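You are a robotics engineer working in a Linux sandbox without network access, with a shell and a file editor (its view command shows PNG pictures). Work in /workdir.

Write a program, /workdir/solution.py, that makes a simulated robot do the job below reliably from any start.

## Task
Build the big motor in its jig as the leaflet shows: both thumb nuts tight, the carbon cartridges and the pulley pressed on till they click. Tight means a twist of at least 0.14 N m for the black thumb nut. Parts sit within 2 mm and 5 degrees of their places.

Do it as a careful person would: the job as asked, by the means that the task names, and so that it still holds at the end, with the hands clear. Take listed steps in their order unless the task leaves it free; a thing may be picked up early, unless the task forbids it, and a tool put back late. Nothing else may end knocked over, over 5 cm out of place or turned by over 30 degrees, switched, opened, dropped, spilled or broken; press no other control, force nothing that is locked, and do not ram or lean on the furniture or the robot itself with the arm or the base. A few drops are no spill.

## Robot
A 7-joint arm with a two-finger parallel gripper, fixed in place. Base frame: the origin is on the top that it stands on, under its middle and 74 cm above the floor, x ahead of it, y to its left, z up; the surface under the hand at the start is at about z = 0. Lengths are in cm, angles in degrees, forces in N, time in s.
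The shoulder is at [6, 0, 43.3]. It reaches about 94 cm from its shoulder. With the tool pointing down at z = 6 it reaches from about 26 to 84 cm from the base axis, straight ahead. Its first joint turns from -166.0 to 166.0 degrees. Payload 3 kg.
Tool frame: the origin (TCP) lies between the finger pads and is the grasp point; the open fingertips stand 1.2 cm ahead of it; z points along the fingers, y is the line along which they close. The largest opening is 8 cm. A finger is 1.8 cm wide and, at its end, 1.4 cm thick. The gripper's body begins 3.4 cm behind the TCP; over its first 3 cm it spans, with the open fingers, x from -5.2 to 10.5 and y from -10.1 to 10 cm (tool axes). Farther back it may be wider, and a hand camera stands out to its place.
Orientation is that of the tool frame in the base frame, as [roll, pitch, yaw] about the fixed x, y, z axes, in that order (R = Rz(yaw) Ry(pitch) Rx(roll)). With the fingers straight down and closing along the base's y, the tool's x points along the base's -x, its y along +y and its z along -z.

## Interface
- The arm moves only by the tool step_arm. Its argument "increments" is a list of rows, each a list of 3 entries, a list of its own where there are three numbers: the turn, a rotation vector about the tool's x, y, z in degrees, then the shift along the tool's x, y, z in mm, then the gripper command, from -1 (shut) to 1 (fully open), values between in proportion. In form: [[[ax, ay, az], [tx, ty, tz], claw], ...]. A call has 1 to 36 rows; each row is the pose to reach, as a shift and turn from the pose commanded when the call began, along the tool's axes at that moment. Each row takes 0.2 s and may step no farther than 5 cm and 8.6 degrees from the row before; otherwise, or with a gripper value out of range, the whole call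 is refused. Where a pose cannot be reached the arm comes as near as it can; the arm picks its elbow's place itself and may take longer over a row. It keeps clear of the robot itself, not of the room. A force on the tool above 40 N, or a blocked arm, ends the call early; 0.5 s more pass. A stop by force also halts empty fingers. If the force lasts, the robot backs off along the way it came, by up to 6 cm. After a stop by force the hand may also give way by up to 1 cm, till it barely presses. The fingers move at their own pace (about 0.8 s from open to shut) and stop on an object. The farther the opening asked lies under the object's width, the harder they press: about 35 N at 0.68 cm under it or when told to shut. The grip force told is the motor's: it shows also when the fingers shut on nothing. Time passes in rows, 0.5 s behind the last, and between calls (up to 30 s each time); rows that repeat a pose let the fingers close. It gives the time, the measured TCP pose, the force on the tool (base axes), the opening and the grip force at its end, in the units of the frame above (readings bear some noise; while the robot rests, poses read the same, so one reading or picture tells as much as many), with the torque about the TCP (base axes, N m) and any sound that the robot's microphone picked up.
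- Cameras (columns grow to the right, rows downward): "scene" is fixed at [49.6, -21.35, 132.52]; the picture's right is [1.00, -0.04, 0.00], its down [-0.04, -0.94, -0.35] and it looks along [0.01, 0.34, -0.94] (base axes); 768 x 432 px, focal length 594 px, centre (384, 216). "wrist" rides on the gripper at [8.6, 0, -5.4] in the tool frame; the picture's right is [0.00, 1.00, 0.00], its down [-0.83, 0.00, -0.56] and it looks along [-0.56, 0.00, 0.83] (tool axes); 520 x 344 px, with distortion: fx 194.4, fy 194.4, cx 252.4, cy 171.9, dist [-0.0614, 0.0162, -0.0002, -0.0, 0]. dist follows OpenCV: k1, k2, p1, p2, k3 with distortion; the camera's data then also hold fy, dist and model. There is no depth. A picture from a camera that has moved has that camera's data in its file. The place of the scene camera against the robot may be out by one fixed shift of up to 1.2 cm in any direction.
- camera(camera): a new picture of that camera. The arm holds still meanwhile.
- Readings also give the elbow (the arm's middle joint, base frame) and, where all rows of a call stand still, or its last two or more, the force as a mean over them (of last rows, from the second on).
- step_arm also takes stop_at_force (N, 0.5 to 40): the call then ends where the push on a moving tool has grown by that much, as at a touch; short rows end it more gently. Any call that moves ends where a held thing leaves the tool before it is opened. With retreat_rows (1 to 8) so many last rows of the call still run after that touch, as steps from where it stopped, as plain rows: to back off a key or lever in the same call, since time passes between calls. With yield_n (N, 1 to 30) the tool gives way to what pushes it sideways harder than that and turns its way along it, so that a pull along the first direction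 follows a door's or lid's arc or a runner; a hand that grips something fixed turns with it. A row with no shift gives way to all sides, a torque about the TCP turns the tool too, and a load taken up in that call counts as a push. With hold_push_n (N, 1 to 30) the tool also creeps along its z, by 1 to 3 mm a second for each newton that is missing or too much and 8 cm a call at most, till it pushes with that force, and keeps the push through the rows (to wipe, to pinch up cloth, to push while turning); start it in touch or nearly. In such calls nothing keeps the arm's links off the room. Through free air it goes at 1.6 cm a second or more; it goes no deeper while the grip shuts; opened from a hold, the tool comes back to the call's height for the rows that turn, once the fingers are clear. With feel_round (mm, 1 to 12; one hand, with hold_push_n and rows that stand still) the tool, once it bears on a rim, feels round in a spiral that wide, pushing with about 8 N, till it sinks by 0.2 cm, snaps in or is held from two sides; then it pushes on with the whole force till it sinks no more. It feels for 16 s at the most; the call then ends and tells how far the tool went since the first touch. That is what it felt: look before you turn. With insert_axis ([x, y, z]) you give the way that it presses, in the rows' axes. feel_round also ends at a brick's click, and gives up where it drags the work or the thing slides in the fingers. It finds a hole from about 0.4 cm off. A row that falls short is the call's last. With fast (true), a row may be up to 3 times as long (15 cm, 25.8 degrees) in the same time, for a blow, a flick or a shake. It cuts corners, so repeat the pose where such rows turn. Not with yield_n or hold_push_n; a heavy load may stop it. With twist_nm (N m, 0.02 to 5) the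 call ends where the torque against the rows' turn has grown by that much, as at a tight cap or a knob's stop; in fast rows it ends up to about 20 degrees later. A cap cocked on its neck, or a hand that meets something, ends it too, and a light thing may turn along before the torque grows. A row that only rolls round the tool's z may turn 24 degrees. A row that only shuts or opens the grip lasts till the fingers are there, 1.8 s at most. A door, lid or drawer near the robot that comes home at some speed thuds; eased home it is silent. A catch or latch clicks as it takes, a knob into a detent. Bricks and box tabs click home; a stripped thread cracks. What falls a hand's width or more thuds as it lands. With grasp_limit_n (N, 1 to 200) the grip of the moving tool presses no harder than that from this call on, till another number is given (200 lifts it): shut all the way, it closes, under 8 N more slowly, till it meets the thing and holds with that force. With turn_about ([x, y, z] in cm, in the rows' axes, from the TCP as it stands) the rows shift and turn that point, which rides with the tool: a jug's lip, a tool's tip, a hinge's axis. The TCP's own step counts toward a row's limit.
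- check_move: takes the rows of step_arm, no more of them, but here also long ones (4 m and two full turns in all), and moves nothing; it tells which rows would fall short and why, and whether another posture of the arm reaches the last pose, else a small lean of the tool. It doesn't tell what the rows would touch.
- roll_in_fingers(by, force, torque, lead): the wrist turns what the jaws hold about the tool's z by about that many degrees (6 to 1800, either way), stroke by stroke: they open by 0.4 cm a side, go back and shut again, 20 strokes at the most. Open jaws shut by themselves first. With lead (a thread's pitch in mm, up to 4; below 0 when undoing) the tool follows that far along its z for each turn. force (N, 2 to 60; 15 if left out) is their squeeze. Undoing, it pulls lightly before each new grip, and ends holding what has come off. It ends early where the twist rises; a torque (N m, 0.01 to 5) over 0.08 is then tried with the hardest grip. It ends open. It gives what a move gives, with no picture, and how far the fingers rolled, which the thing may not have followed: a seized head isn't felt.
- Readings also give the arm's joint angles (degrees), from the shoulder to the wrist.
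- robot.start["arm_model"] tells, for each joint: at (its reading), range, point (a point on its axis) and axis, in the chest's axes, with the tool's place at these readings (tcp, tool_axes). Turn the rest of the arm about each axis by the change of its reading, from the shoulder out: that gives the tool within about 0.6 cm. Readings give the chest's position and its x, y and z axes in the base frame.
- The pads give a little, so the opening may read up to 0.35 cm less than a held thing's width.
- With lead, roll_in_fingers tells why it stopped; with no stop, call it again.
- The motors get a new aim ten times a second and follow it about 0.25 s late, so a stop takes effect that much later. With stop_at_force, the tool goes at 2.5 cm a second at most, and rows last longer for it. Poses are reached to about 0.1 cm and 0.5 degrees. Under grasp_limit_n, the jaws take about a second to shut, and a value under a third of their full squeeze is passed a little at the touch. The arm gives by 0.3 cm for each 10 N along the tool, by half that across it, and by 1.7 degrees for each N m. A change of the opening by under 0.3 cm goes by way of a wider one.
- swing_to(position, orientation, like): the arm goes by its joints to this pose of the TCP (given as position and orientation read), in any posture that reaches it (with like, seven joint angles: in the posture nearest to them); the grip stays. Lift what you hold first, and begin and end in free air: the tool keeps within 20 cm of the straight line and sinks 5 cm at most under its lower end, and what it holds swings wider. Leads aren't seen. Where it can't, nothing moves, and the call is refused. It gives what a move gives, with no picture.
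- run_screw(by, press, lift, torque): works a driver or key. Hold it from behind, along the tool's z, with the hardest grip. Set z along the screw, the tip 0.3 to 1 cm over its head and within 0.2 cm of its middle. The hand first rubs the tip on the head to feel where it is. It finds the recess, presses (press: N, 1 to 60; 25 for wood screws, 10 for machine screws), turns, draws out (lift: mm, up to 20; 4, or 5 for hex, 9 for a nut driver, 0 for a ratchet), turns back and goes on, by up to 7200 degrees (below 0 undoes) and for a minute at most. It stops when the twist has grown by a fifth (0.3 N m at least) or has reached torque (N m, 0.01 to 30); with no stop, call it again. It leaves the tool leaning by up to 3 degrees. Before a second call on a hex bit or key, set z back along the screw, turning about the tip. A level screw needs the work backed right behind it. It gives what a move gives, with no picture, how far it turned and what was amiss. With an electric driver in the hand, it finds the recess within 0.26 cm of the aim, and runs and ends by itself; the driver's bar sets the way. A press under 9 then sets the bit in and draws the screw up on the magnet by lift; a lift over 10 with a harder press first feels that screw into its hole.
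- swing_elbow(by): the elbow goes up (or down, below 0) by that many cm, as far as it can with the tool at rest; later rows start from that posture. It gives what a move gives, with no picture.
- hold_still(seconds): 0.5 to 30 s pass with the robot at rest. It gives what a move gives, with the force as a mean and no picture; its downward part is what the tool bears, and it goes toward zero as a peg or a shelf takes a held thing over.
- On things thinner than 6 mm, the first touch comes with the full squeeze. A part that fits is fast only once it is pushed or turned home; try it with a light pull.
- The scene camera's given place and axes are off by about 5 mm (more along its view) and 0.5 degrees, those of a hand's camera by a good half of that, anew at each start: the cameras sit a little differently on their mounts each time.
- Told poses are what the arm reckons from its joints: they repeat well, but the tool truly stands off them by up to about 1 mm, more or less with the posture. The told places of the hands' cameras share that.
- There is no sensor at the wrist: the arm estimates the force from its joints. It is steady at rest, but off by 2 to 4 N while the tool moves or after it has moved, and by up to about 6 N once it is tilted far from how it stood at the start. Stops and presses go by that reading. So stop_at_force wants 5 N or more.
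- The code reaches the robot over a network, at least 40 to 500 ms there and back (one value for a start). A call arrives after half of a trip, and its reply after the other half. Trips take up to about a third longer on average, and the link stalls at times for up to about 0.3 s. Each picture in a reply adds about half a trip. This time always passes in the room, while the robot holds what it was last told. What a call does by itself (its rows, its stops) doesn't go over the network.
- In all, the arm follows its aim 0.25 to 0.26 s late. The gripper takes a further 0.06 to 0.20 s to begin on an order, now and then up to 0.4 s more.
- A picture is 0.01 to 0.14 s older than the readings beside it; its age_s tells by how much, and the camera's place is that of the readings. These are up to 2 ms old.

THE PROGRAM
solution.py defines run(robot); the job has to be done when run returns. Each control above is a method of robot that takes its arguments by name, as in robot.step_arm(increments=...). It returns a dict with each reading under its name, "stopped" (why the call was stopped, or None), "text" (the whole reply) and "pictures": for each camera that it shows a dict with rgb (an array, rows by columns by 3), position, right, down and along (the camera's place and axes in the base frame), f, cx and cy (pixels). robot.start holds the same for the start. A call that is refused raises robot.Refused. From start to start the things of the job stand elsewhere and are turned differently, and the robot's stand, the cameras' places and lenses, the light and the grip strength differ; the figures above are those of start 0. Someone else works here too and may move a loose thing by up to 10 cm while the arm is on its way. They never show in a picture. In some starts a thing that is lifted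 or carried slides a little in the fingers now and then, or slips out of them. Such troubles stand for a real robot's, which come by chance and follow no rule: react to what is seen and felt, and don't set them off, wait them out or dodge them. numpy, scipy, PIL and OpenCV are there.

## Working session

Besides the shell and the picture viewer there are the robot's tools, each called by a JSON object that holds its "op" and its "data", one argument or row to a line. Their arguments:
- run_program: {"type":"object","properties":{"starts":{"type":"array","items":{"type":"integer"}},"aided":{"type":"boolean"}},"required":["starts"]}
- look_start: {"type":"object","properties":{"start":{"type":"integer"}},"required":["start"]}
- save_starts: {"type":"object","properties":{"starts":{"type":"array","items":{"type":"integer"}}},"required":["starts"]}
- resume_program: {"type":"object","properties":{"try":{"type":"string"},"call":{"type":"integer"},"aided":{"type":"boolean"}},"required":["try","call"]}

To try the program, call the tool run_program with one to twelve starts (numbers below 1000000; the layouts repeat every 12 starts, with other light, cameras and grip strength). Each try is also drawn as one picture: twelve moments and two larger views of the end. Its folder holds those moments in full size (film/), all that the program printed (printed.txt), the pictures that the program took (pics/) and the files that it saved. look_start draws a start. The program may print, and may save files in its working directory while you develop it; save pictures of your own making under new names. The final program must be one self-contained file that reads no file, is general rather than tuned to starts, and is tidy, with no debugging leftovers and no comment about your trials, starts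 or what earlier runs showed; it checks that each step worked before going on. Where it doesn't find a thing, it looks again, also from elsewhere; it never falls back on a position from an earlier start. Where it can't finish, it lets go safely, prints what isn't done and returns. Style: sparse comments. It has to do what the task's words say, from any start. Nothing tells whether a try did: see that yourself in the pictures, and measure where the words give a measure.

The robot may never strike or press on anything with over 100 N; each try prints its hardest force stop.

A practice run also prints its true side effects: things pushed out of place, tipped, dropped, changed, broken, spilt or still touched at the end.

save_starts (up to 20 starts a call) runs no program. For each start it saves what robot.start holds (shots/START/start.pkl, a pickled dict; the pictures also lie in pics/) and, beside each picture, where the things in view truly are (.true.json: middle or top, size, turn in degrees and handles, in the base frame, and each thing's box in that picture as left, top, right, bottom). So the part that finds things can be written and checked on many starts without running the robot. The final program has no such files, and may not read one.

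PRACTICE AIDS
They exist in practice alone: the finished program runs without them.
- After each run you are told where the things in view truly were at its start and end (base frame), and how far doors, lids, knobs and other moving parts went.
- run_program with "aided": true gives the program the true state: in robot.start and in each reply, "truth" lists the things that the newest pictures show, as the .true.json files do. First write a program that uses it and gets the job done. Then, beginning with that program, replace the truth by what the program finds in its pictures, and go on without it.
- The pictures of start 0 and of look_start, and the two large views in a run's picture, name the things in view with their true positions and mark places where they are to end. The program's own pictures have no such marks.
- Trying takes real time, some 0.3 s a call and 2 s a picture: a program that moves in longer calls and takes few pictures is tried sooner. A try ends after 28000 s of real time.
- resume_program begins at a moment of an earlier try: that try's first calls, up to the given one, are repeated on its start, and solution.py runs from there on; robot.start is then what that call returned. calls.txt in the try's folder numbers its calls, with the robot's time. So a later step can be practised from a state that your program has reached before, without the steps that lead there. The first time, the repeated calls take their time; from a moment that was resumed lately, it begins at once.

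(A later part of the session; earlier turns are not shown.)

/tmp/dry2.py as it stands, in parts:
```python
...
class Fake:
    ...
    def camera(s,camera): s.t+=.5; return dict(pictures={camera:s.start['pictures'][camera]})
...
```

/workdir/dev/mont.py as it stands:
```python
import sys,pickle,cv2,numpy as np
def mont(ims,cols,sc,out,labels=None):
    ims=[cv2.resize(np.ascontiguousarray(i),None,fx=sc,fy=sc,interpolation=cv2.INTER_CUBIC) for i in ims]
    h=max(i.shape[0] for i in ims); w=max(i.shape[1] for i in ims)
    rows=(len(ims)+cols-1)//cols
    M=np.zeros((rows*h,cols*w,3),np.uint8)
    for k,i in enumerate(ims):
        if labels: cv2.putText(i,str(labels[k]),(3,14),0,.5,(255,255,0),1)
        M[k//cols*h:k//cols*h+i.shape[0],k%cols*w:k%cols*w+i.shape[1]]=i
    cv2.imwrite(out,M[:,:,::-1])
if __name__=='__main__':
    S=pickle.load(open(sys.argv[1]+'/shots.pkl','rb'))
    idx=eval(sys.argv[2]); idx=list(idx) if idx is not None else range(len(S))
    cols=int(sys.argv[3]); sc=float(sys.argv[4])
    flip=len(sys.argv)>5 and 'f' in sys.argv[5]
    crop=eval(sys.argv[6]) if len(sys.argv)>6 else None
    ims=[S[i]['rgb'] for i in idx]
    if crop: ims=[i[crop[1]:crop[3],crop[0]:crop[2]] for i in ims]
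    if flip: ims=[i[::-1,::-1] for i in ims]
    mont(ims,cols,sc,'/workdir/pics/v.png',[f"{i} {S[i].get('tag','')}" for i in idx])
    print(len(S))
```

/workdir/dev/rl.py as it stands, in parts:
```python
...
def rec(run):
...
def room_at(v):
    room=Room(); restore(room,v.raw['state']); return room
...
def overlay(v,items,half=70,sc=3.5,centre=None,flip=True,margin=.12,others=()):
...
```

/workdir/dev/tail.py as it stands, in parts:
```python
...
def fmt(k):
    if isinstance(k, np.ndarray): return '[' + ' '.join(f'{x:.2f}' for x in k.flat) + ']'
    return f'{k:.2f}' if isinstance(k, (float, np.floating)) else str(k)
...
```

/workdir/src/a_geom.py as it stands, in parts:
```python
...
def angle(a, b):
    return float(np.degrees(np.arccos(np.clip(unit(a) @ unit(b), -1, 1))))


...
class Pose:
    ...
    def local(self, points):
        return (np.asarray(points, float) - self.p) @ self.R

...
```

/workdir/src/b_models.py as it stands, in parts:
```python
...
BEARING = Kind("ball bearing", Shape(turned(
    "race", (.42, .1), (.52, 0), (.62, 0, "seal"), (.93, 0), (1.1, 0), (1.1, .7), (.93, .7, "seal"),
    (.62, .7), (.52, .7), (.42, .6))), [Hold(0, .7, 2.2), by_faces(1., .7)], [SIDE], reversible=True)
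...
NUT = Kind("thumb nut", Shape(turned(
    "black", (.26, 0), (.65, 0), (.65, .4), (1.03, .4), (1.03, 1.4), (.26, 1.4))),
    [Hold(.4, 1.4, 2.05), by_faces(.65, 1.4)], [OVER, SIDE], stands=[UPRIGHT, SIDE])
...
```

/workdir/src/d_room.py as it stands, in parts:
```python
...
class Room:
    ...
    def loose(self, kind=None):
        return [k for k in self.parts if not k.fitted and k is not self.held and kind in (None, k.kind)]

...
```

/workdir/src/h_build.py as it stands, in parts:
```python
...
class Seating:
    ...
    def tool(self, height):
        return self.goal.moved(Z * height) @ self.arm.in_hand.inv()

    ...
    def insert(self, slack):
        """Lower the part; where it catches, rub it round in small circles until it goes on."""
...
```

```bash
cd /workdir; sed -n 26,37p runs/027_start84/log.txt | cut -c1-150; echo; sed -n 26,37p runs/027_start86/log.txt | cut -c1-150; echo;  sed -n 47,58p runs/027_start90/log.txt | cut -c1-150; echo; sed -n 172,210p runs/027_start87/log.txt | cut -c1-150; echo; sed -n 236,256p runs/027_start94/log.txt | cut -c1-150
```

```text
 inhand 0.96 0.53 [-0.03 -0.00 -0.01] [-0.20 0.27 -0.00] w 2.14 #20
 anchor [-0.03 0.00 0.01] -0.12 #20
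 inhand 0.88 0.41 [0.02 0.00 -0.02] [-0.04 -0.89 -0.01] w 2.14 #21
 anchor [-0.04 -0.00 -0.04] -0.08 #21
  stop 0.11 [2.00 -0.30 2.70] #21
 inhand 0.81 0.40 [0.00 -0.02 0.00] [-0.02 0.47 -0.01] w 2.14 #22
 anchor [-0.04 -0.00 -0.06] -0.12 #22
  down? 0.09 0.40 #22
   STOPPED stops so far: 1, the hardest at 40 N | stopped in row 12: the force on the tool passed its limit at 40 N (the readings are from after the s
  press [-0.06 0.11 0.03] [1.50 0.00 -0.30] #22
 verify 110 [-0.00 0.02 0.02] 0.53 [-0.05 -0.03 0.30] 0.53 [-0.00 0.01 0.84] 0.32 q [0.00 0.00] #23
STEP 1 blue pole piece call 87 t 149.20 cpu 52.28 MB 262 [8, 21, 21, 141, -20, 21, 7] #23

 inhand 1.06 0.56 [-0.00 -0.00 -0.00] [-0.08 -0.04 0.01] w 2.11 #20
 anchor [0.03 -0.01 0.01] -0.06 #20
 inhand 0.89 0.35 [0.01 -0.00 -0.02] [0.01 -0.79 0.01] w 2.11 #21
 anchor [0.02 -0.03 -0.03] 0.01 #21
  stop 0.09 [-2.10 -1.20 3.50] #21
 inhand 0.92 0.36 [0.02 0.01 -0.00] [-0.05 1.16 -0.00] w 2.11 #22
 anchor [-0.01 -0.01 -0.05] -0.10 #22
  down? 0.07 0.40 #22
   STOPPED stops so far: 1, the hardest at 40 N | stopped in row 1: the force on the tool passed its limit at 40 N (the readings are from after the st
  press [-0.01 -0.01 0.08] [-1.80 -0.50 1.00] #22
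 verify 96 [0.00 -0.01 -0.03] 0.61 [-0.05 -0.05 0.27] 0.59 [-0.02 0.02 0.80] 0.37 q [0.00 0.00] #23
STEP 1 blue pole piece call 86 t 145.90 cpu 45.42 MB 262 [8, 20, 10, 141, -10, 19, -14] #23

 exam [-4.10 -0.25 -0.15] tilt 90.00 q 0.85 h 0.50 0.50 143 last [-0.00 0.00 0.00] #28
  study 0.77 0.69 0.77 0.70 False 2 #29
 exam [4.14 0.79 0.04] tilt 90.16 q 0.89 h 0.77 0.83 146 last [-0.02 -0.01 0.00] #29
 plan False w 4.20 ov 0.96 lean -10.34 2.85 lean -24.00 2.44 [48.58 6.88 2.43] #29
  study 0.73 0.66 0.73 0.66 False 2 #30
 exam [-0.00 -0.04 -0.02] tilt 90.17 q 0.88 h 0.73 0.77 156 last [-0.02 -0.04 0.01] #30
 grip [0.02 0.01 0.02] 4.18 4.20 [-0.30 0.10 0.20] #30
 inhand 1.38 0.92 [0.01 -0.02 -0.07] [-0.14 0.57 0.04] w 4.18 #31
   STOPPED stops so far: 1, the hardest at 40 N | stopped in row 11: the force on the tool passed its limit at 40 N (the readings are from after the s
 put [0.07 -0.03 0.01] [-0.90 1.10 -0.20] #31
 exam [-3.94 1.74 -0.21] tilt 89.99 q 0.92 h 0.74 0.73 141 last [0.00 0.00 -0.00] #32
  study 0.74 0.67 0.75 0.68 False 2 #33

 anchor [-0.00 0.07 -0.01] 0.03 #64
  down? 0.06 0.20 #64
 verify 378 [-0.08 0.04 0.04] 0.67 [0.07 -0.02 0.28] 0.37 [0.01 -0.01 0.86] 0.30 q [0.70 0.34] #65
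STEP 7 upper bearing call 390 t 574.60 cpu 106.36 MB 262 [-2, 24, 19, 138, -82, 12, 94] #65
  study 0.38 0.32 0.41 0.34 False 2 #66
 exam [0.07 -0.08 -0.04] tilt 0.00 q 0.32 h 0.38 0.37 131 last [0.01 -0.01 -0.00] #66
  study 0.38 0.26 0.40 0.26 False 28 #67
 exam [-0.27 0.16 -0.80] tilt 0.00 q 0.28 h 0.38 0.34 107 last [0.01 -0.02 0.00] #67
  study 0.38 0.17 0.36 0.19 False 28 #68
 exam [-0.01 0.02 0.01] tilt 0.00 q 0.27 h 0.38 0.36 107 last [-0.01 0.01 -0.00] #68
 plan True w 2.20 ov 0.39 lean -0.00 0.00 lean 0.00 1.61 [51.02 20.47 9.59] #68
  study 0.38 0.16 0.37 0.17 False 28 #69
 exam [0.05 -0.00 0.00] tilt 0.01 q 0.25 h 0.38 0.39 137 last [0.01 0.01 0.00] #69
 grip [0.20 -0.03 0.02] 1.32 2.20 [5.40 1.00 0.30] #69
TROUBLE the fingers missed the ball bearing 611.40  [-17.9, 39.0, 27.3, 144.3, -91.3, 16.8, 25.3] #69
STEP 7 upper bearing call 410 t 616.50 cpu 119.44 MB 269 [-38, 18, 52, 158, -54, 17, -5] #69
  study 0.36 0.31 0.41 0.36 False 2 #70
 exam [-0.01 0.39 -0.01] tilt 0.00 q 0.37 h 0.36 0.36 111 last [-0.00 -0.01 -0.00] #70
  study 0.36 0.20 0.38 0.22 False 28 #71
 exam [-0.04 -0.04 -0.01] tilt 0.00 q 0.29 h 0.36 0.36 109 last [-0.02 -0.03 -0.00] #71
  study 0.35 0.18 0.38 0.22 False 28 #72
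 exam [0.25 -0.37 -0.00] tilt 0.00 q 0.34 h 0.35 0.40 106 last [0.02 -0.03 -0.00] #72
 plan True w 2.20 ov 0.39 lean -0.00 0.00 lean 0.00 1.61 [51.02 20.47 9.59] #72
  study 0.34 0.16 0.37 0.17 False 28 #73
 exam [-0.10 -0.10 -0.01] tilt 0.01 q 0.31 h 0.34 0.35 139 last [-0.01 -0.01 -0.00] #73
 grip [0.03 -0.07 0.01] 1.32 2.20 [1.50 -1.80 0.80] #73
TROUBLE the fingers missed the ball bearing 651.00  [8.0, 34.4, 4.1, 145.0, -79.9, 2.7, 21.3] #73
STEP 7 upper bearing call 430 t 656.40 cpu 130.94 MB 269 [-20, 12, 37, 160, -37, 13, -17] #73
 found ball bearing [57.79 6.19 0.35] 0.00 0.78 #81
 exam [-0.04 0.00 -0.01] tilt 0.00 q 0.75 h 0.59 0.59 134 last [0.00 0.00 0.00] #82
  study 0.63 0.60 0.62 0.59 False 2 #83
 exam [-0.01 0.00 0.01] tilt 0.01 q 0.77 h 0.63 0.66 137 last [-0.00 0.00 0.00] #83
 plan True w 2.20 ov 0.39 lean 0.01 0.00 lean 0.00 1.61 [51.02 20.47 9.59] #83
  study 0.61 0.59 0.60 0.57 False 2 #84
 exam [0.01 0.01 0.01] tilt 0.01 q 0.76 h 0.61 0.60 181 last [0.00 0.01 0.00] #84
 grip [-0.03 0.00 0.06] 2.16 2.20 [-0.50 -0.50 -0.60] #84
 inhand 0.84 0.35 [-0.05 0.02 -0.00] [-0.04 0.27 -0.00] w 2.16 #85
 anchor [-0.05 0.04 -0.02] -0.19 #85
 shaft [0.02 0.00 0.00] #85

  stop -0.04 [-0.80 -1.00 1.70] #97
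 inhand 1.04 0.65 [-0.02 0.00 -0.01] [-0.10 -0.89 -0.21] w 4.21 #98
 anchor [-0.06 -0.02 -0.04] -0.07 #98
  down? -0.04 0.20 #98
 verify 155 [0.02 -0.02 -0.02] 0.71 [0.01 -0.03 0.35] 0.40 [0.00 -0.02 0.67] 0.50 q [0.15 0.05] #99
STEP 15 pulley call 534 t 945.10 cpu 139.45 MB 267 [-8, 30, 39, 130, -30, 45, 15] #99
 exam [0.02 0.01 -0.02] tilt 0.02 q 0.91 h 0.78 0.78 93 last [0.00 -0.00 0.00] #100
 plan True w 2.40 ov 1.04 lean 0.02 0.03 lean 0.00 0.60 [46.02 25.58 11.85] #100
  study 0.77 0.64 0.78 0.65 False 2 #101
 exam [0.02 -0.00 0.13] tilt 0.04 q 0.89 h 0.77 0.76 151 last [0.00 0.01 -0.00] #101
 grip [-0.02 0.01 0.04] 0.00 2.40 [0.30 -0.60 0.30] #101
TROUBLE the fingers missed the pulley 962.90  [-15.8, 60.2, 30.2, 97.9, -48.5, 35.8, -47.4] #101
STEP 15 pulley call 548 t 968.40 cpu 142.12 MB 267 [-23, 47, 39, 105, -42, 44, -50] #101
 gone pulley [67.36 15.20 0.79] -0.53 0.96 #102
 found pulley [67.53 8.30 0.66] 0.01 0.43 #102
 exam [-0.05 0.07 0.01] tilt 0.01 q 0.94 h 0.82 0.82 95 last [0.00 0.01 0.00] #103
  study 0.80 0.69 0.81 0.70 False 2 #104
 exam [-0.02 -0.05 0.07] tilt 0.05 q 0.92 h 0.80 0.81 116 last [0.00 -0.01 0.00] #104
 plan True w 2.40 ov 0.88 lean 0.05 0.00 lean 0.00 0.00 [46.02 25.58 11.85] #104
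  study 0.72 0.64 0.72 0.64 False 2 #105
 exam [0.01 0.07 0.04] tilt 0.08 q 0.91 h 0.72 0.74 150 last [0.01 0.03 0.00] #105
```

```bash
cd /workdir; sed -n 186,300p runs/027_start88/log.txt | cut -c1-130
```

```text
 gone thumb nut [78.38 7.98 0.64] -0.02 1.00 #85
 found thumb nut [78.33 7.96 0.63] 180.00 0.83 #87
 exam [0.03 0.08 0.00] tilt 179.99 q 0.78 h 0.65 0.65 101 last [-0.00 -0.00 0.00] #88
  study 0.65 0.60 0.66 0.60 False 2 #89
 exam [-0.01 -0.03 0.02] tilt 179.97 q 0.79 h 0.65 0.66 101 last [-0.01 -0.01 0.00] #89
 plan False w 2.05 ov 0.84 lean 48.00 5.83 lean -32.00 2.42 [46.18 1.90 1.38] #89
 gone thumb nut [78.35 8.01 0.65] 0.00 1.00 #90
 found thumb nut [78.34 7.99 0.62] 179.99 0.82 #92
 exam [-0.00 0.03 0.01] tilt 179.99 q 0.67 h 0.66 0.66 101 last [-0.00 -0.00 0.00] #93
  study 0.66 0.61 0.66 0.61 False 2 #94
 exam [0.01 -0.02 -0.02] tilt 179.95 q 0.76 h 0.66 0.66 102 last [0.00 -0.01 0.00] #94
 plan False w 2.05 ov 0.84 lean 48.05 5.97 lean -32.00 2.42 [46.18 1.90 1.38] #94
 gone thumb nut [78.35 8.00 0.61] 0.03 1.00 #95
 found thumb nut [78.36 7.96 0.63] 179.99 0.83 #97
 exam [-0.03 0.03 0.01] tilt 179.98 q 0.79 h 0.62 0.63 100 last [0.00 0.00 0.00] #98
  study 0.63 0.58 0.63 0.58 False 2 #99
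 exam [0.01 -0.02 -0.01] tilt 179.98 q 0.79 h 0.63 0.66 101 last [0.01 -0.01 0.00] #99
 plan False w 2.05 ov 0.84 lean 47.98 5.92 lean -32.00 2.42 [46.18 1.90 1.38] #99
 gone thumb nut [78.34 7.96 0.62] 0.01 1.00 #100
 found thumb nut [78.35 7.97 0.62] 180.00 0.82 #102
 exam [0.01 0.05 0.02] tilt 179.99 q 0.77 h 0.71 0.71 100 last [-0.00 0.00 0.00] #103
  study 0.68 0.63 0.69 0.64 False 2 #104
 exam [-0.03 0.02 -0.02] tilt 179.97 q 0.78 h 0.68 0.67 101 last [-0.01 -0.00 0.00] #104
 plan False w 2.05 ov 0.84 lean 47.98 5.93 lean -32.00 2.42 [46.18 1.90 1.38] #104
 gone thumb nut [78.33 8.04 0.62] 0.02 1.00 #105
 found thumb nut [78.31 8.00 0.63] 180.00 0.79 #107
 exam [0.03 0.02 0.00] tilt 180.00 q 0.70 h 0.66 0.65 100 last [-0.00 0.00 0.00] #108
  study 0.66 0.61 0.67 0.62 False 2 #109
 exam [-0.03 0.01 0.02] tilt 179.98 q 0.76 h 0.66 0.66 101 last [-0.01 0.00 0.00] #109
 plan False w 2.05 ov 0.84 lean 48.02 5.79 lean -32.00 2.42 [46.18 1.90 1.38] #109
 gone thumb nut [78.31 8.03 0.65] 0.06 1.00 #110
 found thumb nut [78.36 7.97 0.62] 179.99 0.81 #112
 exam [-0.05 0.02 0.02] tilt 179.99 q 0.74 h 0.66 0.66 100 last [0.00 0.01 0.00] #113
  study 0.61 0.56 0.62 0.56 False 2 #114
 exam [0.05 -0.00 -0.03] tilt 179.99 q 0.74 h 0.61 0.64 101 last [0.02 -0.01 0.00] #114
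 plan False w 2.05 ov 0.84 lean 48.00 5.96 lean -32.00 2.42 [46.18 1.90 1.38] #114
 gone thumb nut [78.36 7.99 0.61] -0.04 1.00 #115
 found thumb nut [78.34 7.95 0.62] 180.00 0.83 #117
 exam [0.03 0.10 0.01] tilt 179.99 q 0.76 h 0.66 0.66 101 last [-0.00 -0.00 0.00] #118
  study 0.65 0.60 0.67 0.62 False 2 #119
 exam [-0.03 0.00 -0.01] tilt 179.98 q 0.77 h 0.65 0.67 101 last [-0.01 0.00 0.00] #119
 plan False w 2.05 ov 0.84 lean 48.01 5.92 lean -32.00 2.42 [46.18 1.90 1.38] #119
 gone thumb nut [78.34 8.05 0.62] -0.06 1.00 #120
 found thumb nut [78.36 7.97 0.62] 180.00 0.82 #122
 exam [-0.03 0.03 0.02] tilt 179.98 q 0.71 h 0.72 0.71 100 last [0.00 -0.00 0.00] #123
  study 0.68 0.63 0.69 0.63 False 2 #124
 exam [-0.01 -0.01 -0.01] tilt 179.96 q 0.78 h 0.68 0.67 101 last [-0.01 -0.01 0.00] #124
 plan False w 2.05 ov 0.84 lean 48.04 5.87 lean -32.00 2.42 [46.18 1.90 1.38] #124
 gone thumb nut [78.31 7.99 0.63] -0.01 1.00 #125
 found thumb nut [78.33 7.98 0.62] 180.00 0.79 #127
 exam [0.04 -0.01 0.01] tilt 179.99 q 0.78 h 0.64 0.64 101 last [0.00 0.00 0.00] #128
  study 0.63 0.58 0.62 0.57 False 2 #129
 exam [-0.01 -0.02 -0.00] tilt 180.00 q 0.78 h 0.63 0.63 101 last [-0.00 -0.01 0.00] #129
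 plan False w 2.05 ov 0.84 lean 48.00 5.85 lean -32.00 2.42 [46.18 1.90 1.38] #129
 gone thumb nut [78.36 7.95 0.64] 0.04 1.00 #130
TROUBLE the thumb nut couldn't be picked up 1137.10  [-21.8, 80.3, 30.4, 61.0, 20.0, 55.2, 62.4] #130
STEP 9 second thumb nut call 532 t 1145.10 cpu 152.04 MB 277 [-27, 64, 34, 75, 21, 56, 67] #130
 found thumb nut [78.34 7.95 0.63] 180.00 0.78 #132
 exam [-0.00 0.06 0.01] tilt 179.99 q 0.75 h 0.70 0.70 99 last [-0.00 -0.00 0.00] #133
  study 0.67 0.62 0.67 0.63 False 2 #134
 exam [-0.02 0.04 -0.04] tilt 179.96 q 0.77 h 0.67 0.68 101 last [-0.01 0.01 0.00] #134
 plan False w 2.05 ov 0.84 lean 47.99 6.02 lean -32.00 2.42 [46.18 1.90 1.38] #134
 gone thumb nut [78.32 8.05 0.60] -0.00 1.00 #135
 found thumb nut [78.37 7.98 0.62] 179.99 0.80 #137
 exam [-0.03 0.01 0.01] tilt 179.99 q 0.73 h 0.64 0.64 100 last [-0.00 0.00 0.00] #138
  study 0.67 0.62 0.68 0.64 False 2 #139
 exam [-0.04 0.02 0.05] tilt 179.99 q 0.76 h 0.67 0.70 101 last [-0.01 0.01 0.00] #139
 plan False w 2.05 ov 0.96 lean 48.01 6.38 lean -32.00 2.42 [46.18 1.90 1.38] #139
 gone thumb nut [78.29 8.01 0.68] 0.00 1.00 #140
 found thumb nut [78.34 7.98 0.62] 180.00 0.80 #142
 exam [0.02 -0.01 0.02] tilt 179.99 q 0.78 h 0.65 0.65 100 last [0.00 -0.00 0.00] #143
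  study 0.65 0.60 0.67 0.62 False 2 #144
 exam [0.02 0.01 -0.01] tilt 179.99 q 0.73 h 0.65 0.67 101 last [0.01 0.00 0.00] #144
 plan False w 2.05 ov 0.84 lean 48.00 5.90 lean -32.00 2.42 [46.18 1.90 1.38] #144
 gone thumb nut [78.38 7.99 0.63] -0.00 1.00 #145
 found thumb nut [78.36 7.97 0.62] 179.99 0.82 #147
 exam [-0.01 0.06 0.01] tilt 179.99 q 0.78 h 0.65 0.65 100 last [-0.00 -0.00 0.00] #148
  study 0.66 0.61 0.67 0.61 False 2 #149
 exam [-0.01 0.02 -0.01] tilt 179.97 q 0.79 h 0.66 0.68 100 last [-0.00 0.01 0.00] #149
 plan False w 2.05 ov 0.84 lean 47.98 5.95 lean -32.00 2.42 [46.18 1.90 1.38] #149
 gone thumb nut [78.33 8.05 0.62] -0.04 1.00 #150
 found thumb nut [78.33 7.95 0.62] 180.00 0.84 #152
 exam [0.00 0.09 0.01] tilt 180.00 q 0.71 h 0.71 0.71 100 last [-0.00 -0.00 0.00] #153
  study 0.67 0.61 0.67 0.62 False 2 #154
 exam [0.00 -0.02 -0.02] tilt 179.97 q 0.75 h 0.67 0.64 101 last [0.00 -0.01 0.00] #154
 plan False w 2.05 ov 0.84 lean 48.02 5.90 lean -32.00 2.42 [46.18 1.90 1.38] #154
 gone thumb nut [78.34 8.02 0.62] 0.02 1.00 #155
 found thumb nut [78.36 7.93 0.62] 180.00 0.79 #157
 exam [-0.00 0.05 0.03] tilt 179.97 q 0.72 h 0.61 0.61 100 last [0.00 0.00 0.00] #158
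  study 0.63 0.58 0.62 0.57 False 2 #159
 exam [-0.01 -0.01 0.01] tilt 179.97 q 0.77 h 0.63 0.65 101 last [-0.01 -0.01 0.00] #159
 plan False w 2.05 ov 0.84 lean 47.97 5.77 lean -32.00 2.42 [46.18 1.90 1.38] #159
 gone thumb nut [78.34 7.97 0.66] 0.03 1.00 #160
 found thumb nut [78.36 7.95 0.62] 180.00 0.83 #162
 exam [-0.02 0.03 0.02] tilt 179.99 q 0.77 h 0.64 0.65 100 last [0.00 0.00 0.00] #163
  study 0.64 0.59 0.65 0.60 False 2 #164
 exam [-0.01 0.04 -0.03] tilt 179.98 q 0.77 h 0.64 0.67 100 last [-0.01 0.01 0.00] #164
 plan False w 2.05 ov 0.84 lean 47.99 5.98 lean -32.00 2.42 [46.18 1.90 1.38] #164
  study 0.59 0.54 0.59 0.54 False 2 #165
 exam [-0.02 -0.03 0.01] tilt 179.97 q 0.55 h 0.59 0.50 112 last [-0.01 -0.00 0.00] #165
 grip [-0.04 -0.09 0.01] 1.89 2.05 [-2.60 1.00 -0.90] #165
 inhand 1.28 0.82 [0.06 -0.03 -0.08] [-0.03 -0.44 -0.21] w 1.89 #166
 put [0.01 0.05 -0.13] [-2.60 1.00 1.10] #166
 exam [-0.06 -0.12 -0.30] tilt 90.02 q 0.62 h 0.69 0.69 95 last [-0.00 0.00 0.00] #167
  study 0.57 0.51 0.59 0.52 False 2 #168
 exam [0.03 0.08 -0.01] tilt 90.03 q 0.68 h 0.57 0.62 95 last [0.04 0.04 0.00] #168
 plan False w 2.05 ov 1.00 lean 42.03 5.04 lean -30.00 2.87 [46.41 2.31 0.13] #168
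 gone thumb nut [46.52 2.51 0.94] -0.62 1.00 #169
 found thumb nut [43.50 9.07 0.62] 180.00 0.63 #171
 exam [0.20 -0.17 0.00] tilt 179.99 q 0.64 h 0.49 0.49 100 last [0.01 0.00 0.00] #172
  study 0.53 0.48 0.66 0.61 True 28 #173
 exam [-0.62 -0.95 -0.14] tilt 89.87 q 0.75 h 0.66 0.76 104 last [0.01 -0.01 0.00] #173
 plan True w 2.05 ov 0.84 lean 31.35 3.69 lean -60.00 8.02 [54.26 20.53 9.82] #173
  study 0.60 0.54 0.65 0.60 False 2 #174
 exam [0.05 0.07 -0.11] tilt 90.02 q 0.73 h 0.60 0.68 114 last [0.01 0.01 0.00] #174
```

```bash
cd /workdir; python3 - <<'E'
import sys; sys.path.insert(0,'dev')
from rl import *
A=rec('027_start88'); B=rec('027_start87')
ims=[]
for V,idx,kind in ((A,(89,90,165),NUT),(B,(66,67,69),BEARING)):
    for i in idx:
        v=V[i]; room=room_at(v); t=min(room.loose(kind),key=lambda t:angle(t.middle-v.camera.p,v.camera.axis))
        ims.append(overlay(v,[(t.shape,t.pose)],70,3))
        print(i,fmt(v.tool.p),fmt(v.tool.axis),fmt(v.camera.p),v.width,fmt(v.tool.local(t.middle)))
mont(ims,3,1,'/workdir/pics/v.png',['88:89','90','165','87:66','67','69'])
E
```

```text
89 [76.38 8.45 8.26] [0.17 -0.03 -0.98] [67.34 9.78 12.12] 8.01 [-0.65 -0.10 7.86]
90 [78.33 7.66 4.02] [0.00 0.74 -0.67] [78.20 9.24 13.81] 4.6 [-2.26 0.01 2.52]
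165 [78.23 7.68 3.92] [0.01 0.74 -0.67] [78.20 9.21 13.72] 4.6 [-2.23 0.11 2.47]
66 [37.18 17.24 10.77] [0.17 -0.19 -0.97] [41.87 12.16 18.06] 7.98 [-0.32 -0.19 7.99]
67 [36.80 16.44 10.77] [0.17 -0.03 -0.98] [27.53 17.71 14.43] 7.98 [-0.42 -0.17 8.03]
69 [38.33 16.07 5.73] [0.00 -0.00 -1.00] [35.57 7.97 10.99] 4.68 [-0.06 0.07 3.59]
```

View /workdir/pics/v.png

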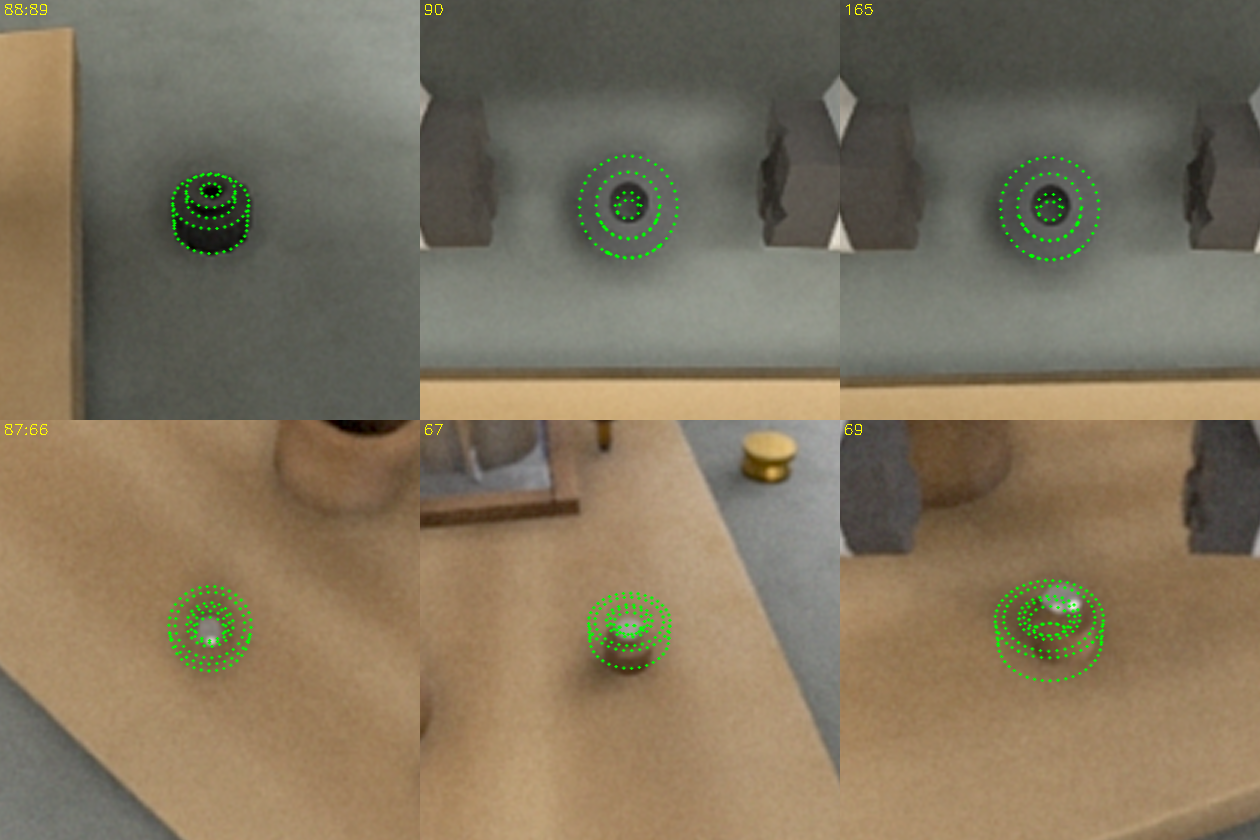

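```bash
cd /workdir; cat src/e_find.py
```

```text
# ---------------------------------------------------------------- finding parts

# A line of tints (log R/G and log B/G, against the wood's), its breadth, the span of log brightness,
# and how much it counts against a material if it looks like the ground.
MATERIALS = {
    "red": ((1., .2), (.55, .05), .15, (-2.6, .3), 1.), "blue": ((-.7, .92), (-.35, .52), .1, (-2., .4), 1.),
    "brass": ((.02, -.3), (.22, -1.5), .1, (-1.5, 1.2), .7), "copper": ((.18, -.12), (.36, -.3), .08, (-1.2, .7), .7),
    "black": ((-.24, .35), (.05, -.05), .08, (-3., -.7), 1.), "white": ((-.19, .28), (-.1, .14), .04, (-.6, 1.), .7),
    "steel": ((-.23, .37), (-.1, .14), .04, (-.9, 1.4), .6), "mirror": ((-.25, .36), (0, 0), .05, (-1.5, 1.4), .1),
    "race": ((-.2, .33), (.3, .27), .08, (-1.2, 1.2), .7), "seal": ((.08, .28), (.6, .27), .08, (-1.3, .5), 1.),
    "mixed": ((-.25, .33), (.3, -.2), .1, (-2., -.3), .5), "ribbed": ((-.19, .28), (-.1, .14), .04, (-.9, 1.), .7)}
FAMILIES = [{"red"}, {"blue"}, {"brass", "copper"}, {"black", "mixed", "seal"}, {"steel", "mirror", "race", "white", "ribbed"}]
CHANNEL = {name: k for k, name in enumerate(MATERIALS)}
CLUTTER, SHOWN, EDGES, SLANTS = *range(len(MATERIALS), len(MATERIALS) + 3), 8
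TABLE_TINT, WOOD_TINTS = (-.27, .32), ((.18, -.33), (.3, -.48))


def tints(rgb):
    level = np.log(rgb + 3)
    return level[..., ::2] - level[..., 1:2], level[..., 1]


def likeness(tint, a, b, breadth):
    a, run = np.float32(a), np.float32(b) - np.float32(a)
    u, v = tint[..., 0] - a[0], tint[..., 1] - a[1]
    share = np.clip((u * run[0] + v * run[1]) / max(run @ run, 1e-6), 0, 1)
    return np.exp(((u - share * run[0]) ** 2 + (v - share * run[1]) ** 2) / (-2 * breadth ** 2))


def between(x, low, high, soft=.2):
    return np.clip(np.minimum(x - low, high - x) / soft + 1, 0, 1)


def dots(view, P, radius):
    """Where balls round these points show."""
    mask, Q = np.zeros(view.size[::-1], np.uint8), view.camera.local(P)
    ahead = Q[:, 2] > .4 * np.hypot(Q[:, 0], Q[:, 1]) + .5
    sizes = np.round(2 * radius * view.focal[0] / Q[ahead, 2] + 2).astype(int)
    uv = np.round(view.project(P[ahead])).astype(np.int32)
    for size in np.unique(sizes):
        cv2.polylines(mask, np.repeat(uv[sizes == size, None], 2, 1), False, 1, int(size))
    return mask > 0


class Clues:
    """What each pixel of a view says for a material, for clutter and for an edge of each slant."""

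    def __init__(self, view, room):
        self.view, self.outlines = view, {}
        tint, level = tints(view.smooth)
        tint = tint - room.wood
        rays = view.rays(2)
        eye = room.jig.local(view.camera.p)
        rays = rays @ room.jig.R
        spot, low = (eye + rays * ((eye[2] - z) / np.maximum(-rays[:, 2:], .05)) for z in (BOARD_TOP, 0))
        on_board = view.spread(BOARD.distance(spot * (1, 1, 0)) < 0, 2)
        off_limits = (WORKSPACE.distance(spot) > 0) | (LABEL.distance(spot) < .01)
        off_limits |= ~view.shows(view.camera.p + 30 * rays @ room.jig.R.T, .2, -9)
        for solid, pose in room.solids:
            off_limits |= solid.hides(pose.local(room.jig(low)), pose.local(view.camera.p), .3)
        ground = np.where(on_board, likeness(tint, (0, 0), (0, 0), .05), likeness(tint, TABLE_TINT, TABLE_TINT, .035))
        self.hidden = view.spread(off_limits, 2) | dots(view, room.jig(BOARD_RIMS), .15)
        self.hidden[[0, -1]] = self.hidden[:, [0, -1]] = True
        weight = cv2.resize(ground * ~self.hidden + 1e-4, None, fx=.125, fy=.125, interpolation=cv2.INTER_AREA)
        coarse = cv2.resize(level, weight.shape[::-1], interpolation=cv2.INTER_AREA)
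        light = cv2.GaussianBlur(weight * coarse, (0, 0), 4) / cv2.GaussianBlur(weight, (0, 0), 4)
        level = level - cv2.resize(light, level.shape[::-1])
        ground = np.minimum(1.3 * ground, 1) * between(level, -.45, .45, .25)
        layers = [(1 - ground) * (1.5 * likeness(tint, a, b, breadth) * between(level, *span) - .5) - doubt * ground
                  for a, b, breadth, span, doubt in MATERIALS.values()]
        steps = self.steps(view)
        busy = cv2.blur(np.max(steps, 0), (7, 7))
        for name, cap in (("ribbed", 1.5 * busy), ("white", 1 - 1.3 * busy)):
            layers[CHANNEL[name]] = np.minimum(layers[CHANNEL[name]], cap)
        self.layers = (100 * np.stack(layers + [1 - ground, np.ones_like(ground)] + steps)).astype(np.int8)
        self.cover([])

    @staticmethod
    def steps(view):
        gx, gy = (cv2.Sobel(view.smooth, -1, *k, scale=1 / 8) for k in ((1, 0), (0, 1)))
        xx, xy, yy = (gx * gx).sum(2), (gx * gy).sum(2), (gy * gy).sum(2)
        floor, layers = 12 + .25 * cv2.blur(view.smooth.mean(2), (5, 5)), []
        for a in np.arange(SLANTS) * np.pi / SLANTS:
            c, s = float(np.cos(a)), float(np.sin(a))
            across = np.maximum(c * c * xx + 2 * c * s * xy + s * s * yy, 0)
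            step = np.sqrt(across) * (across / (xx + yy + 1e-3)) ** 2 / floor
            layers.append(np.clip(cv2.dilate(step, CROSS) / .12 - .7, -.6, 1))
        return layers

    def cover(self, things):
        """Leave out of account what these things explain."""
        self.open = ~self.hidden
        for thing in things:
            self.explain(thing)

    def explain(self, thing):
        if thing.pose not in self.outlines:
            self.outlines[thing.pose] = np.flatnonzero(dots(self.view, thing.pose(thing.shape.points), .28))
        self.open.flat[self.outlines[thing.pose]] = False

    def read(self, channels, uv):
        height, width = self.hidden.shape
        u, v = (np.clip(uv[..., k] + .5, 0, n - 1).astype(np.int32) for k, n in enumerate((width, height)))
        index = v * width + u
        return self.layers.take(index + channels * (height * width)) * self.open.take(index)

    def marks(self, kind, poses):
        """Stencil points of a part in these poses, with their channels and weights and the pose each belongs to."""
        found = [stencil_for(kind, pose, self.view.camera.p) for pose in poses]
        P, T, channels, weights = (np.concatenate(k) for k in zip(*found))
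        uv = self.view.project(P)
        along = self.view.project(P + .02 * T) - uv
        slant = np.round(np.arctan2(-along[:, 0], along[:, 1]) * SLANTS / np.pi).astype(int) % SLANTS
        channels = (channels + slant * (channels == EDGES)).astype(np.int32)
        return P, uv, channels, weights, np.cumsum([0] + [len(k[0]) for k in found[:-1]])

    def slide(self, kind, poses, shifts):
        """Evidence for each pose at each of the level shifts."""
        P, uv, channels, weights, firsts = self.marks(kind, poses)
        slopes = np.stack([self.view.project(P + k) - self.view.project(P - k) for k in (X, Y)]).reshape(2, -1) / 2
        spots = (shifts[:, :2].astype(np.float32) @ slopes.astype(np.float32)).reshape(len(shifts), -1, 2)
        return np.add.reduceat(self.read(channels, spots + uv.astype(np.float32)) * (weights / 100), firsts, 1)

    def weigh(self, kind, pose):
        """The evidence for a part, the most that this view could give, and the most if nothing were hidden."""
        _, uv, channels, weights, _ = self.marks(kind, [pose])
        most = weights.clip(0)
        return np.array([self.read(channels, uv) @ weights / 100, self.read(SHOWN, uv) @ most / 100, most.sum()])


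CROSS = cv2.getStructuringElement(cv2.MORPH_CROSS, (3, 3))
BOARD_RIMS = Convex(BOARD.corners.clip((-99, -99, 0))).rims(.2)


@functools.cache
def stencil(shape, azimuth, tilt, distance):
    """Points on the faces, on the edges and just outside a shape as seen from one side."""
    eye = shape.middle + distance * rot(Z * azimuth) @ rot(Y * tilt) @ Z
    facing = np.sum(shape.normals * unit(eye - shape.points), 1)
    faces = np.flatnonzero(facing > .15)
    area = shape.areas[faces] * facing[faces]
    faces = faces[np.searchsorted(np.cumsum(area), (np.arange(60) + .5) / 60 * area.sum())]
    faces = faces[~shape.hides(shape.points[faces] + .05 * shape.normals[faces], eye)]
    step = max(.2, shape.radius / 9)
    P, T = shape.edges(eye, step)
    ray = unit(P - eye)
    length = step * np.linalg.norm(np.cross(T, ray), axis=1)
    beside = np.stack([P + k * unit(np.cross(T, ray)) for k in (.4, -.4)])
    behind = (beside + 2 * shape.radius * unit(beside - eye)).reshape(-1, 3)
    clear = ~shape.hides(behind, eye).reshape(2, -1)
    points = np.vstack([shape.points[faces], P, beside[clear]])
    tangents = np.vstack([np.tile(X, (len(faces), 1)), T, np.tile(X, (clear.sum(), 1))])
    channels = np.r_[[CHANNEL[k] for k in shape.materials[faces]], [EDGES] * len(P), [CLUTTER] * clear.sum()]
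    weights = np.r_[[area.sum() / 60] * len(faces), length * np.where(clear.any(0), .45, .2),
                    -.2 * np.tile(length, (2, 1))[clear]]
    return points, tangents, channels.astype(int), weights.astype(np.float32)


def stencil_for(kind, pose, eye):
    x, y, z = pose.local(eye) - kind.shape.middle
    azimuth, tilt = math.degrees(math.atan2(y, x)), math.degrees(math.atan2(math.hypot(x, y), z))
    if kind.turns:
        key = 15 * round(azimuth / 15), 12 * round(tilt / 12)
    else:
        key, pose = (0, 6 * round(tilt / 6)), pose @ at(yaw=azimuth)
    points, tangents, channels, weights = stencil(kind.shape, *key, 12 if math.hypot(x, y, z) < 18 else 26)
    return pose(points), tangents @ pose.R.T, channels, weights


class Finder:
    """Explains a set of views by the parts that stand or lie about."""
    TILE = 4.

    def __init__(self, room, views):
        self.room, self.clues = room, [Clues(view, room) for view in views]
        self.cover()

    def cover(self, *without):
        for k in self.clues:
            k.cover(self.room.things(*without))

    def focus(self, kind, thing=None):
        """For a part among other things: leave out of account only what resembles it or stands before it."""
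        others = self.room.things(thing)
        P = np.vstack([k.pose(k.shape.points) for k in others])
        alike = np.isin(np.concatenate([k.shape.materials for k in others]),
                        [name for family in FAMILIES if family & set(kind.colours) for name in family])
        for k in self.clues:
            depth = norm(thing.middle - k.view.camera.p) - .3 * kind.shape.radius if thing else 0
            k.open = ~k.hidden & ~dots(k.view, P[alike | (np.linalg.norm(P - k.view.camera.p, axis=1) < depth)], .18)

    def single_out(self, thing):
        if self.room.raises(thing):
            self.focus(thing.kind, thing)
        else:
            self.cover(thing)

    def nearest(self, point, count=4):
        seeing = [k for k in self.clues if k.view.shows(point[None], -.5)[0] and norm(k.view.camera.p - point) < 48]
        return sorted(seeing, key=lambda k: norm(k.view.camera.p - point))[:count]

    def judge(self, thing):
        """Notes the evidence for a thing, which share of the possible that is, and how much of it was in view."""
        evidence, possible, whole = sum((k.weigh(thing.kind, thing.pose) for k in self.nearest(thing.middle)),
                                        np.zeros(3))
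        views = max(1, len(self.nearest(thing.middle)))
        thing.evidence, thing.quality = evidence / views, evidence / max(possible, .3 * whole, 1e-3)
        thing.seen = possible / max(whole, 1e-3) * views
        return thing

    def polish(self, thing, spread=(.5, .5, .04, .2, .2, 10), reaches=(3, 2, 1.5, 1.5)):
        views, others = [k.view for k in self.nearest(thing.middle)], self.room.before(thing)
        if views:
            thing.pose = refine(thing.shape, thing.pose, views, spread, others=others, reaches=reaches)
            thing.hits = agreement(thing.shape, thing.pose, views, others)
        return self.judge(thing)

    def freed(self, kind, pose):
        return self.polish(Thing(kind.shape, pose, kind), (.5, .5, .4, 10, 10, 10), (5, 3, 2, 1.5, 1.5))

    def pegged(self):
        return [Thing(BEARING.shape, self.room.jig @ at(*xy, PEG_SHOULDER), BEARING) for xy in PEGS]

    def study(self, thing):
        """Settle from close views how a part rests: level on the ground, or else leaning or lying on something."""
        kind, dice, reach = thing.kind, np.random.default_rng(0), min(2., .5 + .7 * thing.shape.radius)
        poses = [k.pose for k in self.guesses(thing.middle * (1, 1, 0), kind, kind.rests, reach)]
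        poses += [k.turned(Z * 180, k(kind.shape.middle)) for k in poses if abs(k.axis[2]) < .9 and not kind.reversible]
        poses += [k.pose for k in self.pegged() if kind is BEARING and norm(k.middle - thing.middle) < 1.5]
        if kind.lies(thing.pose) or not poses:
            poses.append(kind.resting(thing.pose.R, thing.middle[:2], self.room.floor(thing.middle, .3)))
        level = [self.polish(Thing(kind.shape, k, kind)) for k in poses]
        count, most = (max(3, *k) for k in ([len(k.hits) for k in level], [k.evidence for k in level]))

        def merit(k):
            return np.sum(k.hits - .35) / count + .3 * k.evidence / most + .03 * (k.pose.axis[2] > .9)

        def shaken(k, spread):
            return nudged(k.pose, dice.normal(size=6) * spread, kind.shape.middle)

        for k in [k for k in level if k.evidence > .7 * max(k.evidence for k in level) or k is max(level, key=merit)]:
            for turn in (-7, 7, -14, 14, 0, 0) if kind.turns or abs(k.pose.axis[2]) < .9 else (0, 0):
                pose = shaken(k, (.2, .2, 0, 0, 0, 0)).turned(Z * turn, k.middle)
                k = max(k, self.polish(Thing(kind.shape, pose, kind), reaches=(4, 3, 2, 1.5, 1.5)), key=merit)
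            level.append(k)
        level = max(level, key=merit)
        if len(self.clues) < 2 and level.share > .45:
            return level
        loose = [self.freed(kind, k.pose) for k in (level, thing)]
        if level.share < .56 and level.quality > .2 and len(self.clues) > 1:
            heights = level.middle[2] + np.arange(-.6, 1.3, .45)
            loose += self.scan(kind, level.middle, 1.2, .3, heights, 10)
            for _ in range(16):
                loose.append(self.freed(kind, shaken(max(loose, key=merit), np.repeat([.2, 9], 3))))
        best = max((k for k in loose if self.room.supports(k)), key=merit, default=level)
        differs = angle(best.pose.R[2], level.pose.R[2]) > max(4.5, 9 / kind.shape.radius) or abs(best.middle[2] - level.middle[2]) > .4
        note('  study', level.share, merit(level), best.share, merit(best), differs, len(loose))  #dev
        return best if differs and merit(best) > merit(level) + .08 else level

    def scan(self, kind, spot, reach, step, heights, count):
        """The likeliest few poses of a part near this spot, at these heights and turned in any way."""
        clues, found = self.nearest(spot), []
        shifts = lifted(np.mgrid[-reach:reach + .1:step, -reach:reach + .1:step].reshape(2, -1).T, 0)
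        spins = range(0, 360 // kind.turns, 45) if kind.turns else [0]
        turns = [rot(Z * yaw) @ rot(Y * tilt) @ rot(Z * (spin - yaw)) for tilt in range(0, 91 if kind.reversible else 181, 30)
                 for yaw in np.arange(0, 360, 30 / max(np.sin(np.radians(tilt)), .05)) for spin in spins]
        for height, R in itertools.product(heights if clues else [], turns):
            pose = Pose((*spot[:2], height) - R @ kind.shape.middle, R)
            evidence = sum(k.slide(kind, [pose], shifts) for k in clues)
            found.append((evidence.max(), pose.moved(shifts[evidence.argmax()])))
        return [self.freed(kind, pose) for _, pose in sorted(found, key=lambda k: -k[0])[:count]]

    def hunt(self, kind, spot):
        """The part that best explains the views near this spot, wherever it is caught, or None."""
        self.focus(kind)
        top = max(k.pose(k.shape.hull)[:, 2].max() for k in self.room.things()) + 1
        things = self.scan(kind, spot, 4., .4, np.arange(BOARD_TOP + .5, top, .8), 25)
        note(*[x for k in sorted(things, key=lambda k: -k.evidence * k.share)[:4] for x in ('\n   cand', k.middle, angle(k.pose.axis, Z), k.evidence, k.quality, k.share, len(k.hits), self.room.has_room_for(k))])  #dev
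        things = [k for k in things if k.hits.sum() > .4 * len(k.hits) + 5 and k.quality > .25 and self.room.has_room_for(k)]
        return max(things, key=lambda k: k.evidence * k.share, default=None)

    def spots(self):
        """Middles of the tiles in which something unexplained shows."""
        low, high = WORKSPACE.corners.min(0), WORKSPACE.corners.max(0)
        grid = np.mgrid[low[0]:high[0]:.4, low[1]:high[1]:.4].reshape(2, -1).T
        P = self.room.jig(lifted(grid, 0))
        P[:, 2], busy = self.room.floor(P), np.zeros(len(P), bool)
        for height in (.6, 2.2, 5.):
            clutter, shown = np.zeros((2, len(P)))
            for k in self.clues:
                near = np.linalg.norm(P - k.view.camera.p, axis=1) < 42
                near &= k.view.camera.local(P)[:, 2] > 6
                uv = k.view.project(P[near] + Z * height)
                clutter[near] += k.read(CLUTTER, uv)
                shown[near] += k.read(SHOWN, uv)
            busy |= (shown >= 100 * min(2, len(self.clues))) & (clutter > .72 * shown)
        tiles, counts = np.unique(np.round(grid[busy] / self.TILE), axis=0, return_counts=True)
        return list(self.room.jig(lifted(tiles[counts > 1] * self.TILE, 0)))

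    def guesses(self, spot, kind, rests, reach=TILE / 2 + .7):
        """The likeliest place of a part near this spot, for each way that it may rest."""
        clues = self.nearest(spot + Z * (self.room.floor(spot) + 1), 3)
        step = .25 if kind.shape.radius < 2 else .35
        shifts = lifted(np.mgrid[-reach:reach + .01:step, -reach:reach + .01:step].reshape(2, -1).T, 0)
        floors, found = self.room.floor(spot + shifts, .3), []
        for rest, floor in itertools.product(rests if clues else [], np.unique(floors)):
            span = 360 // kind.turns if kind.turns and abs(rest[2, 2]) > .99 else 360 * (abs(rest[2, 2]) < .99)
            yaws = np.arange(0, span or 1, 15 if kind.shape.radius < 3 else 9)
            poses = [kind.resting(rot(Z * yaw) @ rest, spot[:2], floor) for yaw in yaws]
            level = shifts[floors == floor]
            evidence = np.hstack([sum(k.slide(kind, poses[n:n + 8], level) for k in clues) for n in range(0, len(poses), 8)])
            best = np.unravel_index(evidence.argmax(), evidence.shape)
            found.append(self.judge(Thing(kind.shape, poses[best[1]].moved(level[best[0]]), kind)))
        return found

    def likely(self, spot, kind):
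        """Whether enough of a main colour of the part shows near this spot."""
        reach = self.TILE / 2 + kind.shape.radius / 2
        P = spot + lifted(np.mgrid[-reach:reach:.3, -reach:reach:.3].reshape(2, -1).T, self.room.floor(spot) + 1)
        areas = [(k.read(CHANNEL[colour], k.view.project(P)) > 30).sum() * .09
                 for k in self.nearest(P.mean(0), 3) for colour in kind.colours]
        return max(areas, default=0) > .25 * kind.shape.radius

    def accept(self, guesses, least):
        """Take the guesses that explain most, one by one, as long as each still adds something."""
        taken, guesses = [], [k for k in guesses if k.quality > least - .15]
        polished = set()
        while guesses:
            best = max(guesses, key=lambda k: k.evidence)
            if best not in polished:
                polished.add(self.polish(best))
                continue
            guesses.remove(best)
            if best.quality > least and best.seen > .8 and self.room.lacks(best.kind) and self.room.has_room_for(best):
                taken.append(best)
                self.room.parts.append(best)
                for k in self.clues:
                    k.explain(best)
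                guesses = [self.judge(k) if norm(k.middle - best.middle) < 15 else k for k in guesses]
                guesses = [k for k in guesses if k.quality > least - .15 and self.room.lacks(k.kind)]
        return taken

    def search(self):
        taken = self.accept([self.judge(k) for k in self.pegged()], .3)
        for lying, least in ((False, .5), (True, .22)):
            taken += self.accept([guess for spot in self.spots() for kind in KIT
                                  if self.room.lacks(kind) and self.likely(spot, kind)
                                  for guess in self.guesses(spot, kind, [k for k in kind.rests
                                                                         if lying or abs(k[2, 2]) > .99])], least)
        return taken


class Colouring:
    """Tells a part from its background by the colours that one view shows on it and round it."""

    def __init__(self, view, thing, others):
        self.view, self.shape, self.others, radius = view, thing.shape, others, thing.shape.radius
        P, areas = self.faces(thing.pose)
        plane = turn_onto(Z, view.camera.p - thing.middle)
        around = thing.middle + lifted(np.mgrid[-1:1:32j, -1:1:32j].reshape(2, -1).T * (radius + 1.2), 0) @ plane.T
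        around = around[view.shows(around, .1)]
        near, on = (sample(dots(view, thing.pose(self.shape.points), k).astype(np.float32), view.project(around))
                    for k in (1.5, .3))
        self.area = areas.sum() + .5
        self.samples = [(self.colours(P), areas / self.area), (self.colours(around), (near - on) / (np.sum(near - on) + 1))]

    def colours(self, P):
        tint, level = tints(sample(self.view.smooth, self.view.project(P)) + 10)
        return np.column_stack([tint / .06, level / .25])

    def faces(self, pose):
        """The surface points that the view shows, and how large each looks."""
        eye, shape = self.view.camera.p, self.shape
        P, ray = pose(shape.points), pose.local(eye) - shape.points
        areas = shape.areas * np.sum(shape.normals * unit(ray), 1) * (norm(pose.local(eye) - shape.middle) ** 2 / (ray ** 2).sum(1))
        keep = (areas > 0) & self.view.shows(P, .05)
        keep[keep] = ~shape.hides(shape.points[keep] + .05 * shape.normals[keep], pose.local(eye))
        for other in self.others:
            keep[keep] = ~other.shape.hides(other.pose.local(P[keep]), other.pose.local(eye), .02)
        return P[keep], areas[keep]

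    def match(self, pose):
        """From -1 to 1, how well the part in this pose covers its own colours and no others."""
        P, areas = self.faces(pose)
        own, other = (np.exp(-.5 * cdist(self.colours(P), k, "sqeuclidean")) @ w for k, w in self.samples)
        return areas @ ((own - other) / (own + other + 1e-3)) / self.area


def find_jig(views):
    """The jig's rough pose and the tint of its board, or None."""
    size, centre = 161, np.array([50., 0.])
    P = lifted(np.mgrid[:size, :size][::-1].reshape(2, -1).T - size // 2 + centre, BOARD_TOP)
    seen = [(k.shows(P), tints(sample(k.smooth, k.project(P)))[0]) for k in views]
    votes = sum(shown * (2 * likeness(tint, *WOOD_TINTS, .11) - 1) for shown, tint in seen)
    wood = np.clip(votes, -1, 1).reshape(size, size).astype(np.float32)
    found = []
    for yaw in range(0, 180, 2):
        warp = cv2.getRotationMatrix2D((size // 2, size // 2), yaw, 1)
        upright = cv2.warpAffine(wood, warp, (size, size))
        inner, outer = (cv2.boxFilter(upright, -1, k, normalize=False) for k in ((73, 33), (81, 41)))
        _, score, _, spot = cv2.minMaxLoc(2 * inner - outer)
        found.append((score, yaw, cv2.invertAffineTransform(warp) @ (*spot, 1) - size // 2 + centre))
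    score, yaw, middle = max(found, key=lambda k: k[0])
    if score < .4 * 72 * 32:
        return None
    shape = Group([(PLANK, Pose()), (BELL, Pose())] + FIXTURES, BOARD.corners.mean(0))
    jigs = [refine(shape, at(*middle, 0, k) @ at(*-shape.middle[:2]), views, [2, 2, .05, .05, .05, 3],
                   reaches=(6, 5, 4, 3, 2, 2)) for k in (yaw, yaw + 180)]
    jig = max(jigs, key=lambda k: agreement(shape, k, views).mean())
    on_board = BOARD.distance(jig.local(P) * (1, 1, 0)) < -.9
    return at(*jig.p[:2], 0, jig.yaw), np.median(np.vstack([tint[shown & on_board] for shown, tint in seen]), 0)
```

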